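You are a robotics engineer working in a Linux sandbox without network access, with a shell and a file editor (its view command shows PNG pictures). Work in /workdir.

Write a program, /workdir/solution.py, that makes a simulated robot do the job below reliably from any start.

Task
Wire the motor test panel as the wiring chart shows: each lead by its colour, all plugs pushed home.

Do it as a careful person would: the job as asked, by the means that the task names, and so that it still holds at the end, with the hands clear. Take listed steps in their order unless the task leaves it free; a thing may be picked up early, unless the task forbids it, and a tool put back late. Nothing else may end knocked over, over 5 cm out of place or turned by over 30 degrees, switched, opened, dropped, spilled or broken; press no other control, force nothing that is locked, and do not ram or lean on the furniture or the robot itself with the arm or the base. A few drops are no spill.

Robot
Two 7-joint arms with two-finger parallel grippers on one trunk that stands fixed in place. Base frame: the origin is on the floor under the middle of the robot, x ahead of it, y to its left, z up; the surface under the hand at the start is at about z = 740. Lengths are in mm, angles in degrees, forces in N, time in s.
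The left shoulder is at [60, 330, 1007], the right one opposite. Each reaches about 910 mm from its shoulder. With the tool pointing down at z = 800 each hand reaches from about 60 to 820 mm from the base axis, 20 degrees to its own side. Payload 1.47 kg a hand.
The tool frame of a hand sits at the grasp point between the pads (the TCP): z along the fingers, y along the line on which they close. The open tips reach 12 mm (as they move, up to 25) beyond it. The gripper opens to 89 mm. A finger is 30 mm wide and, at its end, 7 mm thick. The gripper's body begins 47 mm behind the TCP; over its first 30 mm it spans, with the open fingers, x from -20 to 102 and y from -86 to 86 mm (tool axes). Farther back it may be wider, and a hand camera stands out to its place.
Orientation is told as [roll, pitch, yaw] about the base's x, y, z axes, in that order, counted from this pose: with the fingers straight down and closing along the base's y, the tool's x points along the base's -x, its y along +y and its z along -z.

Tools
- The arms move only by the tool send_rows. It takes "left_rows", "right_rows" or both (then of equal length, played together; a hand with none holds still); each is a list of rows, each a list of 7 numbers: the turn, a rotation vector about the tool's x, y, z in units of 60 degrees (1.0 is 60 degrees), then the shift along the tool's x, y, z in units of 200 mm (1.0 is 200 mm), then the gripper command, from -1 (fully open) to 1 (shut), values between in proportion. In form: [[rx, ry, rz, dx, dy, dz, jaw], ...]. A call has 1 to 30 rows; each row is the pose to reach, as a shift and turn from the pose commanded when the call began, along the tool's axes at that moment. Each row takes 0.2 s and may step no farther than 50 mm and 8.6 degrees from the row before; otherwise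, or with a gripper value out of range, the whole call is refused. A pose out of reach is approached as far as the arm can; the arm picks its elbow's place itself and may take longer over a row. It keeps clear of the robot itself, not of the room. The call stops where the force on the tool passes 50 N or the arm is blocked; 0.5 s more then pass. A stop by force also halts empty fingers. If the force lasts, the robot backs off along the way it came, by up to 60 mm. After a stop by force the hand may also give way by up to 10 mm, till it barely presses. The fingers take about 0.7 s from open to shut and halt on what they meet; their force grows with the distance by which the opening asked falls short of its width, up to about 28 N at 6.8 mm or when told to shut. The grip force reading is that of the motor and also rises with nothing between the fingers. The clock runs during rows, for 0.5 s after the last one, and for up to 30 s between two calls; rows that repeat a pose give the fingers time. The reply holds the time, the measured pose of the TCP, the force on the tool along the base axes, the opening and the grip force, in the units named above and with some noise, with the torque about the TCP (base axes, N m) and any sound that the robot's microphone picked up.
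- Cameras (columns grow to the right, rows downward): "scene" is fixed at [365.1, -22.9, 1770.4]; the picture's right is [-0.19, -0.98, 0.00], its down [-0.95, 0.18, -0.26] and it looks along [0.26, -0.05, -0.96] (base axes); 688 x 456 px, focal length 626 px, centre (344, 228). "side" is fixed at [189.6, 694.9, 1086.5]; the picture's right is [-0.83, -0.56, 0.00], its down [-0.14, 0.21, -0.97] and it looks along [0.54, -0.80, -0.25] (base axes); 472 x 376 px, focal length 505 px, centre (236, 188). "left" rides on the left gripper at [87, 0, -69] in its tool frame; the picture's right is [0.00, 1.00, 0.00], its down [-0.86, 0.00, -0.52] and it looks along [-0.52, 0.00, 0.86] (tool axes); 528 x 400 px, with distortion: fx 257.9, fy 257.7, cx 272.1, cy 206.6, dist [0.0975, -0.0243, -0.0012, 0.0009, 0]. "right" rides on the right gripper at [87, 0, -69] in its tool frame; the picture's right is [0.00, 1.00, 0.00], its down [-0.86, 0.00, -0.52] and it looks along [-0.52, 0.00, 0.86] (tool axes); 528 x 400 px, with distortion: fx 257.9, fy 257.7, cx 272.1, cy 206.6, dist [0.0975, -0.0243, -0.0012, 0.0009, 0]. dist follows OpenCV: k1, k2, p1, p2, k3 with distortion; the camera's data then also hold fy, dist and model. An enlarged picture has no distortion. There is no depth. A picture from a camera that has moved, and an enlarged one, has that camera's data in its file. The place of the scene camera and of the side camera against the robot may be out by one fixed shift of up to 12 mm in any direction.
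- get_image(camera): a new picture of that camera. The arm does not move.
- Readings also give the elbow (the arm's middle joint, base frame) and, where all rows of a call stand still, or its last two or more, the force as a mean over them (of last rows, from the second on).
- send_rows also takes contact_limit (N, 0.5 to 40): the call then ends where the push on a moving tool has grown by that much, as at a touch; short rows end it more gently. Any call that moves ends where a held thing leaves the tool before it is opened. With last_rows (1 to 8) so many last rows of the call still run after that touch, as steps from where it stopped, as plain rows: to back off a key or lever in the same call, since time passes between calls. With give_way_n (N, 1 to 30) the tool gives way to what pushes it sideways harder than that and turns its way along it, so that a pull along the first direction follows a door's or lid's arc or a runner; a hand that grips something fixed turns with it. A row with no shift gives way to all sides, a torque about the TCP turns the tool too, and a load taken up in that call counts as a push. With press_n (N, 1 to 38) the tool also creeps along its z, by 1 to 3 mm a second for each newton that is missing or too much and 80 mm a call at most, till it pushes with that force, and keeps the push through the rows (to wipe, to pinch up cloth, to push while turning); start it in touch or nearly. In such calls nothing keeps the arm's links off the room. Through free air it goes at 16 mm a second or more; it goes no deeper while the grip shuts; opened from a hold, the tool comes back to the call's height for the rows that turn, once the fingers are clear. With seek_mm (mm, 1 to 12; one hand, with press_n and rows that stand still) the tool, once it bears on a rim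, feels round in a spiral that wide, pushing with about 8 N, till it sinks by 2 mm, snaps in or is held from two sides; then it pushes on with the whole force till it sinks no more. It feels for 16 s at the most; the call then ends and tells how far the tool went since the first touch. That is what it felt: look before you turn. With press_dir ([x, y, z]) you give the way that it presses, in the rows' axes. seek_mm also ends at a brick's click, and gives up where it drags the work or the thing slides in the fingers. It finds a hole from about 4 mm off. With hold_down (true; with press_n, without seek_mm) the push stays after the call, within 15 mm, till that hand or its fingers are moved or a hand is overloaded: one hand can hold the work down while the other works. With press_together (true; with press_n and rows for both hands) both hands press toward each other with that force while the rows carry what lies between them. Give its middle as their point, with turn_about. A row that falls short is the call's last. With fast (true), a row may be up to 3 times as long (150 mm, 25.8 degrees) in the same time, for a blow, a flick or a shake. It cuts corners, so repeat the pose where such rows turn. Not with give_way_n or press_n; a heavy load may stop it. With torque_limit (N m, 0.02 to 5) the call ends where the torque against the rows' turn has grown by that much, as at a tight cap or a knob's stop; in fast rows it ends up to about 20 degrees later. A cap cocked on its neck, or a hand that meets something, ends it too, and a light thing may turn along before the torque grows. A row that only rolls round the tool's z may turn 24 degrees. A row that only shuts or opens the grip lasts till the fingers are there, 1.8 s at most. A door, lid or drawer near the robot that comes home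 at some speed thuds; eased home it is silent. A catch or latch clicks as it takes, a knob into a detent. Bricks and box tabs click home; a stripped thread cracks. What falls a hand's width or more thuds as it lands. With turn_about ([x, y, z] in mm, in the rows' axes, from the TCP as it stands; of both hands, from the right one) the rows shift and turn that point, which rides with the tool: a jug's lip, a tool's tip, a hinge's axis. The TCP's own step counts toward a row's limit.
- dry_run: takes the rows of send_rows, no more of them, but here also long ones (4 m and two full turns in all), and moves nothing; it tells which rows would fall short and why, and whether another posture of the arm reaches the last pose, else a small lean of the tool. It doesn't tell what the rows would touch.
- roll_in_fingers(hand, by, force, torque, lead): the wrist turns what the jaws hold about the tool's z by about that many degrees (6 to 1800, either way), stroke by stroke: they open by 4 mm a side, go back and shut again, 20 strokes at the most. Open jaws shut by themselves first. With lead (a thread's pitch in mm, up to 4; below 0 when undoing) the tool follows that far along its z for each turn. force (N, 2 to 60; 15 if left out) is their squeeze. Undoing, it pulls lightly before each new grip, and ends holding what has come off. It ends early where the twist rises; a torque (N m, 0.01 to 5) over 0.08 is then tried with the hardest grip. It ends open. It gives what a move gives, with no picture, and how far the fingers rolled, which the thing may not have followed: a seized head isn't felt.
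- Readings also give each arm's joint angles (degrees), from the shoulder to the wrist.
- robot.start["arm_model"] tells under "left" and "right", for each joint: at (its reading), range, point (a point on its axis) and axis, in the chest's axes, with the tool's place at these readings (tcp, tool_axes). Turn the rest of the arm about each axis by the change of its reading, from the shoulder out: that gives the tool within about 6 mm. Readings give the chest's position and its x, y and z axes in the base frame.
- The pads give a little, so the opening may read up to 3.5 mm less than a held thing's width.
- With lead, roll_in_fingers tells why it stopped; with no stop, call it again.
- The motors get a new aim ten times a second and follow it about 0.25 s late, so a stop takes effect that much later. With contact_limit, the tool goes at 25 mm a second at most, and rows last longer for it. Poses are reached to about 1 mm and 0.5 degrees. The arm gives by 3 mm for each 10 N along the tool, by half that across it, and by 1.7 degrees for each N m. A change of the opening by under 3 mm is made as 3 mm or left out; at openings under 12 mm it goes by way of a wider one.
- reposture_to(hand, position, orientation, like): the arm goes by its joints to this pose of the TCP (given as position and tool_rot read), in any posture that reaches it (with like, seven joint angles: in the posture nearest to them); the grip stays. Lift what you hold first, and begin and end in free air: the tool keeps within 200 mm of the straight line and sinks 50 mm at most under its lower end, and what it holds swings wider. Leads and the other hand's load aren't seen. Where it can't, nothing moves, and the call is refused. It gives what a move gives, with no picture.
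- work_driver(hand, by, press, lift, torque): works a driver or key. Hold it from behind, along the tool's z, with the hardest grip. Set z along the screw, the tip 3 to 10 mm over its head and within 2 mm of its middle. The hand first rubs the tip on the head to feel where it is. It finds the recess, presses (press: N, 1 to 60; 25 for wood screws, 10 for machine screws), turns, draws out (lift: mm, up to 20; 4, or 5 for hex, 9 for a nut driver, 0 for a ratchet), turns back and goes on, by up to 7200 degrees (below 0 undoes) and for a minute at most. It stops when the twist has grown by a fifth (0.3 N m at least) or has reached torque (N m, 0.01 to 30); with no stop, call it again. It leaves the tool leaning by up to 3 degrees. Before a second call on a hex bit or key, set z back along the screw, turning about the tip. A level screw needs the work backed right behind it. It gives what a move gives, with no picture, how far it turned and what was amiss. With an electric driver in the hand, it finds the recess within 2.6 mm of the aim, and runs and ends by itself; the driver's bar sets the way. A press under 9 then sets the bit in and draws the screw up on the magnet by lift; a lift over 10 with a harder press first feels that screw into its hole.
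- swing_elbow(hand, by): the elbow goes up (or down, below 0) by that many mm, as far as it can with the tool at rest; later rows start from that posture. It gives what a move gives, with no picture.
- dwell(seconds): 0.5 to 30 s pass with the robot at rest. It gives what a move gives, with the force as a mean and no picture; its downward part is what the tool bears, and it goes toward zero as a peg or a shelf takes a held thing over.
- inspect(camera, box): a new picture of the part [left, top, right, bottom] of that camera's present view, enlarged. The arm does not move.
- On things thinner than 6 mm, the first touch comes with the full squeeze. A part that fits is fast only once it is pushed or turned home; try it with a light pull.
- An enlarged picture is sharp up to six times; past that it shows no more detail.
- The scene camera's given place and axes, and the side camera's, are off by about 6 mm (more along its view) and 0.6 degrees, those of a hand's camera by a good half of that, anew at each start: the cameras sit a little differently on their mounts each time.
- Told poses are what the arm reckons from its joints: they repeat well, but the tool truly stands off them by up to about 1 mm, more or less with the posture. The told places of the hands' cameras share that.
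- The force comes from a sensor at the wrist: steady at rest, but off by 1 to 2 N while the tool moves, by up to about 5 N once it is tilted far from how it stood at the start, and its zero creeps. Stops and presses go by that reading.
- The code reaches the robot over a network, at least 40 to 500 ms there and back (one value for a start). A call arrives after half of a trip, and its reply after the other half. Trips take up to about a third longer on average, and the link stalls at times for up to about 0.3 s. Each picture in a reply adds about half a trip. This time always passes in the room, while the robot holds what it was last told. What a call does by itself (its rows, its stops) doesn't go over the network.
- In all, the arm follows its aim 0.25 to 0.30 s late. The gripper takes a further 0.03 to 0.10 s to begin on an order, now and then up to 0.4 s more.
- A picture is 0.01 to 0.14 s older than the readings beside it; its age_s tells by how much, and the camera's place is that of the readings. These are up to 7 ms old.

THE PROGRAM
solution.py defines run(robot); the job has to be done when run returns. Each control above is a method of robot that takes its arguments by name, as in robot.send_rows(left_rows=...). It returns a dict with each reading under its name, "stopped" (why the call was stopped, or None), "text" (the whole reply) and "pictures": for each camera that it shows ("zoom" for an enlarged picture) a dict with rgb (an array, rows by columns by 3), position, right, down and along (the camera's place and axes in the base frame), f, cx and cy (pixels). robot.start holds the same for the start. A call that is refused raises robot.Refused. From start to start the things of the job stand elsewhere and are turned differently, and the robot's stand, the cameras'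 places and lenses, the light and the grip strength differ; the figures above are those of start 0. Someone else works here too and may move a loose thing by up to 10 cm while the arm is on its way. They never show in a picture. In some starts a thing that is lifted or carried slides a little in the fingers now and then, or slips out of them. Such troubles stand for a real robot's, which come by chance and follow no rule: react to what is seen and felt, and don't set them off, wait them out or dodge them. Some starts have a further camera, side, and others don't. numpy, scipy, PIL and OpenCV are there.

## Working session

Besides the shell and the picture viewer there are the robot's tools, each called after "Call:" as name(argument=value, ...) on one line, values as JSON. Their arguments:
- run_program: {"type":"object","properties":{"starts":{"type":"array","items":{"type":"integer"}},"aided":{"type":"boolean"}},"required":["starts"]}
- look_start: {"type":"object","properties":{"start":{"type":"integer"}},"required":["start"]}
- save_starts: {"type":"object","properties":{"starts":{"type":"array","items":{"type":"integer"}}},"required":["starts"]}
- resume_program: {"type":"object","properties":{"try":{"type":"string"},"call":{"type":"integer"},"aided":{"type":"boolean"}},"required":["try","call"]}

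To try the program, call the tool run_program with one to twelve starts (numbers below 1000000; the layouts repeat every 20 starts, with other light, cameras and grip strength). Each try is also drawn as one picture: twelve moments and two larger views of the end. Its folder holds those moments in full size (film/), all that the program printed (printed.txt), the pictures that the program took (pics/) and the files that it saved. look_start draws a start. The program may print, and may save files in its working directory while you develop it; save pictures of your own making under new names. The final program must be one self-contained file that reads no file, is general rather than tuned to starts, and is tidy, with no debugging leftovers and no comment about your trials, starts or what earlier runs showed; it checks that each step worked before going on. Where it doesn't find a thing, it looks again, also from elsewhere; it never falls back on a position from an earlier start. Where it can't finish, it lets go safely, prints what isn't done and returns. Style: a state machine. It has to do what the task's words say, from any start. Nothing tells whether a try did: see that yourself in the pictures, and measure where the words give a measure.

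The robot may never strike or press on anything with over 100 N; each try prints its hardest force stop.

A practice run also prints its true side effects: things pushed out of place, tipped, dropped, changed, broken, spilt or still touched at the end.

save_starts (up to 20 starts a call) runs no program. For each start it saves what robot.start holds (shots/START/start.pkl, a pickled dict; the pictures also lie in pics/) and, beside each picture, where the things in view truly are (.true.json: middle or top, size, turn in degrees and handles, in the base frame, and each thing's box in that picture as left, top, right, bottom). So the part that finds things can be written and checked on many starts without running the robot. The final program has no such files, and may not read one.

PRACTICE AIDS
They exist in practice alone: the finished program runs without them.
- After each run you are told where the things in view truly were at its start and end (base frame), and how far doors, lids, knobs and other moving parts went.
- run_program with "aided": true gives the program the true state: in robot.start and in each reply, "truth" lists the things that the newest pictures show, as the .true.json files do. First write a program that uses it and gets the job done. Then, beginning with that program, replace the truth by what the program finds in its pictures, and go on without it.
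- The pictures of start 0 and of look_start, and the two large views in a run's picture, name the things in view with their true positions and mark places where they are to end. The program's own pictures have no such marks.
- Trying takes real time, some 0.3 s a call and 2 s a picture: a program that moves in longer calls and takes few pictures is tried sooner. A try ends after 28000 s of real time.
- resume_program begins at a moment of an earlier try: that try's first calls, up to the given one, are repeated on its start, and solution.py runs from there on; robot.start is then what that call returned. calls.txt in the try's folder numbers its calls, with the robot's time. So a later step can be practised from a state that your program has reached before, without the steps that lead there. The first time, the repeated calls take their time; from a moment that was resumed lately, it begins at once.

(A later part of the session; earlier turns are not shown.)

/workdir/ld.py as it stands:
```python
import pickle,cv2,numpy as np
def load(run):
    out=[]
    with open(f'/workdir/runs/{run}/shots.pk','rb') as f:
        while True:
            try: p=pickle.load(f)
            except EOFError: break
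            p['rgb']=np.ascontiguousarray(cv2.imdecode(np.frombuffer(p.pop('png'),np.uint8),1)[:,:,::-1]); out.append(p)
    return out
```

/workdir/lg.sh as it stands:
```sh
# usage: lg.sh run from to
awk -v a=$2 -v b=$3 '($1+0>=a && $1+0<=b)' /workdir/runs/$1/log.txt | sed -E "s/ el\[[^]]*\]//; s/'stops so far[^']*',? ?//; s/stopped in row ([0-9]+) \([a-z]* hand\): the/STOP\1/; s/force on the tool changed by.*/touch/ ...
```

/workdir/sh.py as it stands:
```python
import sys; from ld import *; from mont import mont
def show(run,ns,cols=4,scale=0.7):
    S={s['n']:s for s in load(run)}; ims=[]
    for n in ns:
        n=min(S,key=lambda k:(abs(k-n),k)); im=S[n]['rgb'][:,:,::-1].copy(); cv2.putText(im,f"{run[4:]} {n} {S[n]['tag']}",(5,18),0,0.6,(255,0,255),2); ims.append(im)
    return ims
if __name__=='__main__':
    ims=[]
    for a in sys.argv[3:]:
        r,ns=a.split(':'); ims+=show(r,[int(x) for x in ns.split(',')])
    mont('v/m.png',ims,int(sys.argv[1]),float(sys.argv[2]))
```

Call:
run_program(starts=[0,4,7], aided=true)

```text
start 0: the program ran to its end; ended at 1943 s after 1017 calls; force stops 0; side effects: none; picture: runs/019_start0/film.png
truly, at the start (base frame, mm): red lead middle [609.0, -195.0, 750.0]; red plug middle [498.0, -177.0, 746.0], turned -90.0 degrees; red plug middle [498.0, -220.0, 746.0], turned -90.0 degrees; yellow lead middle [553.0, 120.0, 743.0]; yellow plug middle [474.0, 112.0, 746.0], turned -114.0 degrees; yellow plug middle [456.0, 73.0, 746.0], turned -114.0 degrees; blue lead middle [785.0, -288.0, 743.0]; blue plug middle [684.0, -234.0, 746.0], turned -107.0 degrees; blue plug middle [671.0, -275.0, 746.0], turned -107.0 degrees; green lead middle [710.0, -423.0, 743.0]; green plug middle [601.0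, -389.0, 746.0], turned -96.0 degrees; green plug middle [596.0, -432.0, 746.0], turned -96.0 degrees; black lead middle [738.0, 336.0, 743.0]; black plug middle [630.0, 299.0, 746.0], turned -60.0 degrees; black plug middle [651.0, 262.0, 746.0], turned -60.0 degrees
truly, at the end (base frame, mm): red lead middle [648.0, -88.0, 820.0]; red plug middle [690.0, -51.0, 796.0], turned -23.0 degrees; red plug middle [590.0, -59.0, 796.0], turned -127.0 degrees; yellow lead middle [633.0, 11.0, 821.0]; yellow plug middle [690.0, 85.0, 796.0], turned -160.0 degrees; yellow plug middle [590.0, -101.0, 796.0], turned -151.0 degrees; blue lead middle [652.0, -15.0, 819.0]; blue plug middle [690.0, 43.0, 796.0], turned -173.0 degrees; blue plug middle [690.0, -103.0, 796.0], turned 38.0 degrees; green lead middle [653.0, -32.0, 838.0]; green plug middle [590.0, 41.0, 796.0], turned 6.0 degrees; green plug middle [690.0, -145.0, 796.0], turned 25.0 degrees; black lead middle [632.0, -56.0, 814.0]; black plug middle [590.0, -1.0, 796.0], turned 165.0 degrees; black plug middle [690.0, -9.0, 796.0], turned -113.0 degrees

start 4: the program ran to its end; ended at 1936 s after 1058 calls; force stops 0; side effects: none; picture: runs/019_start4/film.png
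truly, at the start (base frame, mm): red lead middle [543.0, -299.0, 744.0]; red plug middle [460.0, -217.0, 746.0], turned -99.0 degrees; red plug middle [453.0, -260.0, 746.0], turned -100.0 degrees; yellow lead middle [672.0, 115.0, 744.0]; yellow plug middle [653.0, 136.0, 746.0], turned -86.0 degrees; yellow plug middle [656.0, 93.0, 746.0], turned -87.0 degrees; blue lead middle [758.0, -271.0, 743.0]; blue plug middle [645.0, -251.0, 746.0], turned -89.0 degrees; blue plug middle [646.0, -294.0, 746.0], turned -89.0 degrees; green lead middle [613.0, -356.0, 743.0]; green plug middle [499.0, -365.0, 746.0], turned -75.0 degrees; green plug middle [510.0, -406.0, 746.0], turned -75.0 degrees; black lead middle [631.0, 197.0, 743.0]; black plug middle [529.0, 249.0, 746.0], turned -106.0 degrees; black plug middle [517.0, 208.0, 746.0], turned -106.0 degrees
truly, at the end (base frame, mm): red lead middle [547.0, -104.0, 814.0]; red plug middle [540.0, -109.0, 796.0], turned 99.0 degrees; red plug middle [640.0, -101.0, 796.0], turned -167.0 degrees; yellow lead middle [592.0, -61.0, 833.0]; yellow plug middle [540.0, -151.0, 796.0], turned -127.0 degrees; yellow plug middle [640.0, 35.0, 796.0], turned -175.0 degrees; blue lead middle [590.0, -75.0, 823.0]; blue plug middle [640.0, -7.0, 796.0], turned 157.0 degrees; blue plug middle [640.0, -153.0, 796.0], turned 54.0 degrees; green lead middle [609.0, -67.0, 862.0]; green plug middle [540.0, -9.0, 796.0], turned 52.0 degrees; green plug middle [640.0, -195.0, 796.0], turned -95.0 degrees; black lead middle [587.0, -77.0, 829.0]; black plug middle [640.0, -59.0, 796.0], turned 67.0 degrees; black plug middle [540.0, -51.0, 796.0], turned -127.0 degrees

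start 7: the program ran to its end; ended at 1425 s after 828 calls; force stops 0; side effects: none; picture: runs/019_start7/film.png
truly, at the start (base frame, mm): red lead middle [605.0, -280.0, 743.0]; red plug middle [511.0, -214.0, 746.0], turned -114.0 degrees; red plug middle [493.0, -254.0, 746.0], turned -114.0 degrees; yellow lead middle [702.0, 309.0, 743.0]; yellow plug middle [590.0, 286.0, 746.0], turned -67.0 degrees; yellow plug middle [606.0, 246.0, 746.0], turned -67.0 degrees; blue lead middle [548.0, -66.0, 743.0]; blue plug middle [471.0, -1.0, 746.0], turned -71.0 degrees; blue plug middle [484.0, -42.0, 746.0], turned -71.0 degrees; green lead middle [708.0, -310.0, 743.0]; green plug middle [597.0, -280.0, 746.0], turned -94.0 degrees; green plug middle [594.0, -322.0, 746.0], turned -95.0 degrees; black lead middle [607.0, 428.0, 743.0]; black plug middle [497.0, 396.0, 746.0], turned -63.0 degrees; black plug middle [517.0, 358.0, 746.0], turned -63.0 degrees; melted brown coupler middle [572.0, 580.0, 747.0], turned -90.0 degrees
truly, at the end (base frame, mm): red lead middle [661.0, 27.0, 802.0]; red plug middle [590.0, 41.0, 796.0], turned -110.0 degrees; red plug middle [690.0, 49.0, 796.0], turned 67.0 degrees; yellow lead middle [654.0, 98.0, 821.0]; yellow plug middle [590.0, -1.0, 796.0], turned -6.0 degrees; yellow plug middle [690.0, 185.0, 796.0], turned 21.0 degrees; blue lead middle [664.0, 75.0, 821.0]; blue plug middle [690.0, -3.0, 796.0], turned -54.0 degrees; blue plug middle [690.0, 143.0, 796.0], turned -98.0 degrees; green lead middle [667.0, 67.0, 823.0]; green plug middle [690.0, -45.0, 796.0], turned -7.0 degrees; green plug middle [590.0, 141.0, 796.0], turned 127.0 degrees; black lead middle [662.0, 50.0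, 818.0]; black plug middle [590.0, 99.0, 796.0], turned -70.0 degrees; black plug middle [690.0, 91.0, 796.0], turned -39.0 degrees
```

```bash
cd /workdir; python3 story.py 019_start0 019_start4 019_start7 | cut -c1-420
```

```text
===== 019_start0

#44 red: r a45 c3.6(1.7) [500, -218, 746] h180 FUSE IN (530,-403, -100); [travel: shorter 13 4] seat 0.4 OK 0.8 
#115 red: r a35 c0.4(0.0) [601, -332, 746] h-89 SUPPLY OUT; p(3,0) seat 1.3 [withdraw snag [-0.8  0.9 -1.9] [ 0.4  6.1 -7.7]] [withdraw snag [-1.5  0.6 -0.4] [ -0.6  22.2 -99.2]] [withdraw snag [-1.2  0.7 -0.9] [ -1.2  21.  -92.7]] [withdraw snag [-1.5  0.9  0. ] [-13.8  14.2 -88.4]] OK 0.7 
#216 black: l a90/29.5 c8.0(1.2) [633, 301, 746] h-150 ('LAY', 535,210, -112) MOTOR OUT (529,343, 100); LAY#238 LET_GO#244 
#248 black: l a35 c4.0(2.0) [537, 211, 746] h-112 MOTOR OUT (365,267, 130); seat -0.2 OK -0. 
#319 black: l a35 c1.1(0.0) [418, 150, 747] h121 SUPPLY IN; p-4/-5 seat 0.2 OK -0.1 
#394 blue: r a90/29.5 c13.1(5.3) [674, -274, 746] h163 ('LAY', 566,-239, 135) METER IN (423,-328, -140); LAY#417 LET_GO#423 
#427 blue: r a35 c5.2(3.1) [564, -238, 746] h134 METER IN (362,-222, -160); collar 3.6 seat 0.2 OK 1.3 
#510 blue: l a55 c2.4(0.0) [431, -156, 746] h-147 LAMP OUT; seat -1.2 OK 0.6 
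#588 yellow: r a55 c5.9(4.0) [460, 72, 746] h156 FUSE OUT (365,167, 130); [enter failed [-3.   2.2 -1.1] None] PUT_BACK#628 LET_GO#638 
#643 yellow: l a45 c5.4(3.3) [425, 133, 746] h161 LAMP IN (345,24, -170); seat 1.0 OK 0.4 
#715 yellow: r a35 c1.3(0.0) [514, -11, 746] h-65 FUSE OUT; seat 1.1 OK 1.1 
#787 green: r a90/29.5 c9.9(3.0) [605, -389, 746] h174 ('LAY', 566,-299, 135) METER OUT (362,-264, -160); LAY#809 LET_GO#816 
#820 green: r a55 c5.2(2.8) [586, -437, 746] h-163 METER OUT (346,-205, -170); p(3,0) seat 1.1 OK -0.1 
#904 green: r a45 c2.6(0.0) [474, -171, 746] h-168 MOTOR IN; r a55 c1.5(0.0) [475, -169, 746] h-168 MOTOR IN; seat 0.4 OK 0.7 CHECK#986 FINISH#1013
===== 019_start4

#44 red: r a35 c3.3(1.9) [462, -218, 745] h171 FUSE IN (315,-377, -130); seat -1.2 OK -0.2 
#112 red: r a35 c0.8(0.0) [352, -293, 745] h-147 SUPPLY OUT; gap 10.9 p(3,0) seat 0.6 OK -0.9 
#194 black: l a55 c5.5(1.2) [519, 207, 745] h164 MOTOR OUT (419,277, 110); [travel: shorter 29 4] [travel: shorter 29 2] [travel: by joints 29] seat -0.1 OK -0.9 
#271 black: l a35 c0.6(0.0) [513, 110, 748] h119 SUPPLY IN; p-13/-14 seat 1.1 OK -0.9 
#342 blue: r a90/29.5 c11.1(3.4) [648, -294, 745] h-179 ('LAY', 485,-319, -158) METER IN (640,-502, -90); LAY#367 LET_GO#373 
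#377 blue: r a35 c4.1(2.5) [489, -318, 746] h-164 METER IN (311,-273, -160); p-3/-6 seat 0.4 OK -0.9 
#449 blue: r a35 c2.5(0.0) [361, -208, 746] h-164 LAMP OUT; p-7/-6 gap 12.5 seat 0.4 OK -0.5 
#519 yellow: l a90/29.5 c9.1(2.0) [656, 137, 745] h-176 ('LAY', 574,130, -135) FUSE OUT (314,116, 130); short 5.1 LET_GO#543 
#546 yellow: l a90/40 c10.1(3.8) [656, 137, 745] h-176 ('LAY', 514,130, -158) FUSE OUT (419,177, 110); short 4.8 LET_GO#567 
#570 yellow: l a90/19f c13.6(3.9) [656, 137, 745] h-176 ('LAY', 514,190, 135) LAMP IN (371,259, 140); short 4.4 LET_GO#593 
#596 yellow: l a90/50 c12.7(5.1) [656, 137, 745] h-175 ('LAY', 514,130, -158) FUSE OUT (419,177, 110); short 4.6 LET_GO#619 
#622 yellow: l a90/8 c11.6(4.2) [656, 137, 745] h-175 ('LAY', 424,69, 180) FUSE OUT (314,116, 130); short 1.9 LAY#643 LET_GO#649 
#653 yellow: r a35 c6.2(4.7) [518, 90, 749] h-35 FUSE OUT (314,116, 130); l a35 c6.0(4.4) [516, 90, 745] h-34 LAMP IN (295,-26, -170); seat 0.3 OK -0.7 
#746 yellow: l a90/19 c6.6(0.0) [499, -2, 770] h-133 ('LAY', 424,9, -135) FUSE OUT; p-4/-4 LET_GO#772 
#775 yellow: l a90/8 c7.2(0.1) [500, -1, 767] h-135 ('LAY', 424,9, -135) FUSE OUT; p-10/-11 gap 12.5 LAY#801 LET_GO#807 
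#811 yellow: l a45 c1.9(0.6) [468, 20, 747] h-156 FUSE OUT; p-10/-9 seat -0.8 OK -0.1 
#884 green: x r a55 c3.6(2.1) [568, -304, 745] h-84 METER OUT (295,-256, -170); seat 0.2 OK -0.4 
#953 green: r a55 c1.7(0.0) [414, -171, 746] h171 MOTOR IN; seat 0.7 OK -0.8 CHECK#1025 FINISH#1054
===== 019_start7

#38 red: r a55 c4.3(1.2) [513, -215, 746] h157 FUSE IN (415,-263, -120); seat 1.3 OK -1. 
#107 red: r a45 c1.5(0.0) [508, -160, 746] h-136 SUPPLY OUT; seat -0.2 OK 0.3 
#186 black: x x x x x x x x x x x x l a55 c4.6(1.0) [499, 397, 746] h-153 MOTOR OUT (413,401, 120); mono seat 0.3 OK -0.4 
#281 black: l a45 c1.3(0.0) [517, 241, 747] h137 SUPPLY IN; p-4/-4 seat 0.9 OK 0.5 
#357 blue: l a55 c9.9(3.9) [486, -41, 746] h-161 LAMP OUT (344,202, 170); [travel: shorter 25 4] seat 0.2 OK 0.5 
#434 blue: l a35 c1.5(0.0) [456, 110, 746] h-104 METER IN; gap 12.4 seat 0.5 OK -0.7 
#511 yellow: l a55 c4.5(1.7) [592, 286, 746] h-157 FUSE OUT (363,265, 130); seat 0.6 OK 0. 
#576 yellow: l a45 c0.8(0.0) [479, 189, 749] h136 LAMP IN; p-11/-11 seat 0.3 OK 0.7 
#646 green: r a55 c10.7(4.1) [582, -271, 746] h-180 METER OUT (387,-221, -150); seat 0.8 OK -1. 
#725 green: r a55 c5.9(0.0) [566, -135, 747] h-143 MOTOR IN; p-5/-4 [travel: shorter 17 4] seat 0.2 OK -1. CHECK#797 FINISH#825
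```

```bash
cd /workdir && grep -n -A32 "#115 FIND" runs/019_start0/notes.txt | grep -v probe | cut -c1-200 | tail -12; sed -n '/#588 FIND/,/#643 FIND/p' runs/019_start0/notes.txt | cut -c1-220; sh lg.sh 019_start0 618 628 230; python3 - <<'EOF'
from ld import *
print([(s['n'],s['cam']) for s in load('019_start0') if 180<s['n']<217 or 620<s['n']<630])
print([(s['n'],s['cam']) for s in load('019_start4') if 525<s['n']<645])
EOF
```

```text
51-   stir free True radii 11..11
57--- 310s #169 PUSH red [421]
58-   push 11.7 F [-2.7 -1.3 19.9]
59--- 323s #178 SEAT red [437]
60-   neck gap 6.5 at 6.2 F [ 1.8 -2.4 -0.7]
61-      * 188 heard: snap
62-   seat: pressed 1.0 F [-1.8 -1.1 25.7] eased 1.3 gap 6.8
63--- 348s #194 RELEASE red [502]
64-   withdraw snag [-0.8  0.9 -1.9] [ 0.4  6.1 -7.7]
65-   withdraw snag [-1.5  0.6 -0.4] [ -0.6  22.2 -99.2]
66-   withdraw snag [-1.2  0.7 -0.9] [ -1.2  21.  -92.7]
67-   withdraw snag [-1.5  0.9  0. ] [-13.8  14.2 -88.4]
-- 1089s #588 FIND yellow [1667]
   spot 0.69 fit 0.77 at [475.1 112.5 745.7] h156 p-0 err [ 1.1  0.5 -0.3] tilt 90
   spot 0.66 fit 0.78 at [457.5  73.3 745.7] h156 p-0 err [ 1.5  0.3 -0.3] tilt 90
-- 1096s #597 PLAN yellow [1675]
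   plan right Grasp(angle=55, station=29.5, flipped=False, gap=26.0, cost=0.8) cost 5.9 (4.0) [460.2  72.1 745.7] 156 -> None FUSE OUT (array([365.3, 167. , 745.7]), 130)
-- 1096s #597 TAKE yellow [1679]
   refit 0.77 moved [-1.1  0.2  0. ] pitch -0 -0 bed 0.3 views 2 at [456.4  73.6 745.7] h156 p-0 err [ 0.4  0.6 -0.3] tilt 90
   ground: touched True off 0.1 nominal 0.8
   down: short -0.1 off [-0.7 -0.4 -0.1]
   gap 11.5
   hold 0.77 moved [-0.5  0.  -0.1] free 0.79 [-0.4  0.6 -1.1] a55 at [457.5  73.3 791.3] h157 p0 err [0.5 0.3 0.3] tilt 90
-- 1130s #613 CARRY yellow [1705]
   carry cost 4.8 to heading -137 top 1190
-- 1175s #622 ENTER yellow [1792]
   hold 0.83 moved [-0.   0.8  0. ] free 0.83 [-0.   0.8  0.2] a54 at [ 590.4 -100.   884.5] h119 p-89 err [-0.6  1.   0.5] tilt 1
   hole from 1: [-0.5  1.   0.3]
   enter failed [-3.   2.2 -1.1] None
-- 1178s #628 PUT_BACK yellow [1797]
-- 1223s #638 LET_GO yellow [1885]
   let go at [457.3  73.2 746. ] h156 p0 err [1.3 0.2 0. ] tilt 90
-- 1238s #643 CHOOSE yellow [1900]
-- 1238s #643 FIND yellow [1900]
618 t=1154.8 send r [350.3, 148.3, 1114.8] [2.0, -55.4, 43.5] F[-3.2 2.5 -0.9] g11.5 q[ 39 -14 17 132 -37 9 -133] {cl: 7} 
619 t=1155.9 repo r [350.5, 148.1, 1114.6] [2.0, -55.4, 43.5] F[-3.2 2.7 -1.6] g11.5 q[ 47 -14 10 131 -43 11 -129] like_err 1 
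620 t=1162.4 send r [425.5, 58.1, 1032.7] [2.1, -55.4, 43.4] F[-2.8 3.1 -1.5] g11.5 q[ 19 -10 16 142 -58 -13 -126] {cl: 7} 
621 t=1170.0 send r [523.1, -58.3, 951.7] [1.6, -55.0, 43.8] F[-3.1 2.7 -1.1] g11.5 q[ 1 7 12 142 -56 -31 -148] {cl: 7} 
622 t=1174.8 send r [574.1, -117.9, 897.2] [2.0, -55.4, 42.9] F[-3. 2.2 -1.1] g11.5 q[ -8 22 11 135 -59 -37 -157] {cl: 7} 
623 inspect 'right', 'box': [162, 176, 379, 340]} [ENTER]
624 inspect 'right', 'box': [89, 2, 290, 154]} [ENTER]
625 get_image 'scene'} [ENTER]
626 get_image 'right'} [ENTER]
627 get_image 'side'} [ENTER]
628 t=1177.8 send r [574.1, -117.9, 897.1] [2.0, -55.4, 42.9] F[-3.1 2.2 -1.1] g11.5 q[ -8 22 11 135 -59 -37 -157] {cl: 7} 
[(197, 'scene'), (198, 'right'), (199, 'side'), (202, 'scene'), (203, 'right'), (204, 'side'), (206, 'scene'), (207, 'right'), (208, 'side'), (211, 'scene'), (212, 'right'), (213, 'side'), (216, 'scene'), (623, 'right'), (624, 'right'), (625, 'scene'), (626, 'right'), (627, 'side')]
[(526, 'left'), (527, 'left'), (528, 'left'), (529, 'left'), (530, 'left'), (533, 'left'), (535, 'left'), (541, 'scene'), (542, 'left'), (543, 'side'), (549, 'left'), (550, 'left'), (551, 'left'), (552, 'left'), (553, 'left'), (554, 'left'), (557, 'left'), (559, 'left'), (565, 'scene'), (566, 'left'), (567, 'side'), (573, 'left'), (574, 'left'), (575, 'left'), (576, 'left'), (577, 'left'), (578, 'left'), (583, 'left'), (585, 'left'), (591, 'scene'), (592, 'left'), (593, 'side'), (599, 'left'), (600, 'left'), (601, 'left'), (602, 'left'), (603, 'left'), (604, 'left'), (609, 'left'), (611, 'left'), (617, 'scene'), (618, 'left'), (619, 'side'), (625, 'left'), (626, 'left'), (627, 'left'), (628, 'left'), (629, 'left'), (630, 'left'), (633, 'left'), (635, 'left'), (643, 'left')]
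```

```bash
cd /workdir && python3 sh.py 4 0.85 019_start0:198,199,203,204,207,208,212,213 019_start4:533,535,542,543; sed -n '/#519 FIND/,/#546 FIND/p' runs/019_start4/notes.txt | cut -c1-200; sh lg.sh 019_start4 536 540 250; sh lg.sh 019_start0 194 215 170
```

```text
-- 969s #519 FIND yellow [1640]
   spot 0.82 fit 0.64 at [653.  136.5 744.9] h-176 p-0 err [-0.   0.5 -1.1] tilt 90
   spot 0.77 fit 0.77 at [652.9  93.4 747.9] h-176 p-16 err [-3.1  0.4  1.9] tilt 90
-- 980s #530 PLAN yellow [1651]
   plan left Grasp(angle=90, station=29.5, flipped=False, gap=26.0, cost=0.0) cost 9.1 (2.0) [656.  136.7 744.9] -176 -> ('LAY', array([574.5, 130.3, 744.9]), -135) FUSE OUT (array([314.5, 116.8, 744.
-- 980s #530 TAKE yellow [1658]
   refit 0.68 moved [-0.1 -0.3  0. ] pitch -0 -0 bed -0.7 views 2 at [652.9 136.3 744.9] h-176 p-0 err [-0.1  0.3 -1.1] tilt 90
   down: short 5.1 off [ 0.6 -0.2  5.1]
-- 1005s #543 LET_GO yellow [1681]
-- 1015s #546 CHOOSE yellow [1690]
-- 1015s #546 FIND yellow [1690]
536 t=997.8 send l [655.5, 136.4, 811.9] [0.0, 0.1, 3.6] F[-0.1 0.4 -0.8] g26.4 q[ -3 44 28 85 -23 57 -145] {cl: 5} 
537 t=998.8 send l [655.6, 136.4, 811.9] [0.0, 0.2, 4.1] F[ 0. 0.1 -0.9] g26.4 q[ -3 44 28 85 -23 57 -145] {cl: 5} 
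538 t=1002.0 send l [656.1, 136.8, 773.7] [0.0, 0.2, 3.6] F[-0.1 0.1 -0.7] g26.4 q[ -2 47 27 86 -25 53 -144] {cl: 4} 
539 t=1003.6 send l [656.6, 136.2, 771.6] [0.0, 0.2, 3.6] F[-0.6 0.4 0.9] g26.4 q[ -2 48 27 86 -25 53 -144] {cl: 3} ['STOP5 touch
540 t=1005.0 send l [656.5, 136.3, 771.9] [0.0, 0.2, 3.6] F[-0.3 0.4 0.5] g26.4 q[ -2 48 27 86 -25 53 -144] 
194 t=348.5 send r [688.7, -52.3, 845.1] [0.8, -35.1, 89.5] F[0.7 1. 2.2] g6.8 q[17 45 -4 77 45 57 80] 
195 t=349.8 send r [688.2, -54.5, 841.4] [1.5, -34.7, 89.1] F[-1. 0.6 -0.3] g22.8 q[17 46 -4 77 45 58 80] 
196 t=351.6 send r [689.0, -62.6, 854.2] [1.4, -34.7, 89.1] F[-0.8 0.9 -1.9] g22.8 q[17 44 -4 77 44 59 80] {cl: 4} ['STOP5 touch
197 get_image 'scene'} [RELEASE]
198 get_image 'right'} [RELEASE]
199 get_image 'side'} [RELEASE]
200 t=354.0 send r [687.7, -69.4, 861.0] [1.4, -34.7, 89.1] F[-0.9 1.3 -2.2] g22.8 q[16 43 -5 78 44 60 80] {cl: 4} 
201 t=355.6 send r [688.8, -72.2, 874.7] [1.3, -34.7, 89.2] F[-1.5 0.6 -0.4] g22.8 q[16 42 -5 77 44 61 81] {cl: 4} ['STOP5 touch
202 get_image 'scene'} [RELEASE]
203 get_image 'right'} [RELEASE]
204 get_image 'side'} [RELEASE]
205 t=358.0 send r [688.2, -73.4, 881.2] [1.3, -34.7, 89.1] F[-1.2 0.7 -0.9] g22.8 q[16 42 -5 77 43 62 81] {cl: 4} ['STOP4 touch
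206 get_image 'scene'} [RELEASE]
207 get_image 'right'} [RELEASE]
208 get_image 'side'} [RELEASE]
209 t=360.5 send r [675.0, -79.0, 879.3] [1.4, -34.6, 89.1] F[-0.7 0.8 -1.5] g22.8 q[16 39 -5 82 44 60 80] {cl: 4} ['STOP5 touch
210 t=362.0 send r [675.6, -80.2, 885.5] [1.3, -34.5, 89.0] F[-1.5 0.9 0. ] g22.8 q[16 38 -5 82 44 61 80] {cl: 4} ['STOP4 touch
211 get_image 'scene'} [RELEASE]
212 get_image 'right'} [RELEASE]
213 get_image 'side'} [RELEASE]
214 t=365.8 send r [715.3, -88.5, 884.7] [1.3, -35.0, 89.0] F[-1.4 0.9 -0.4] g22.8 q[13 47 -5 68 42 66 82] {cl: 4} 
215 t=370.7 send r [690.3, -93.7, 974.2] [1.3, -35.0, 89.0] F[-1.5 1. -0.3] g22.8 q[14 37 -6 71 40 72 87] {cl: 4} 
```

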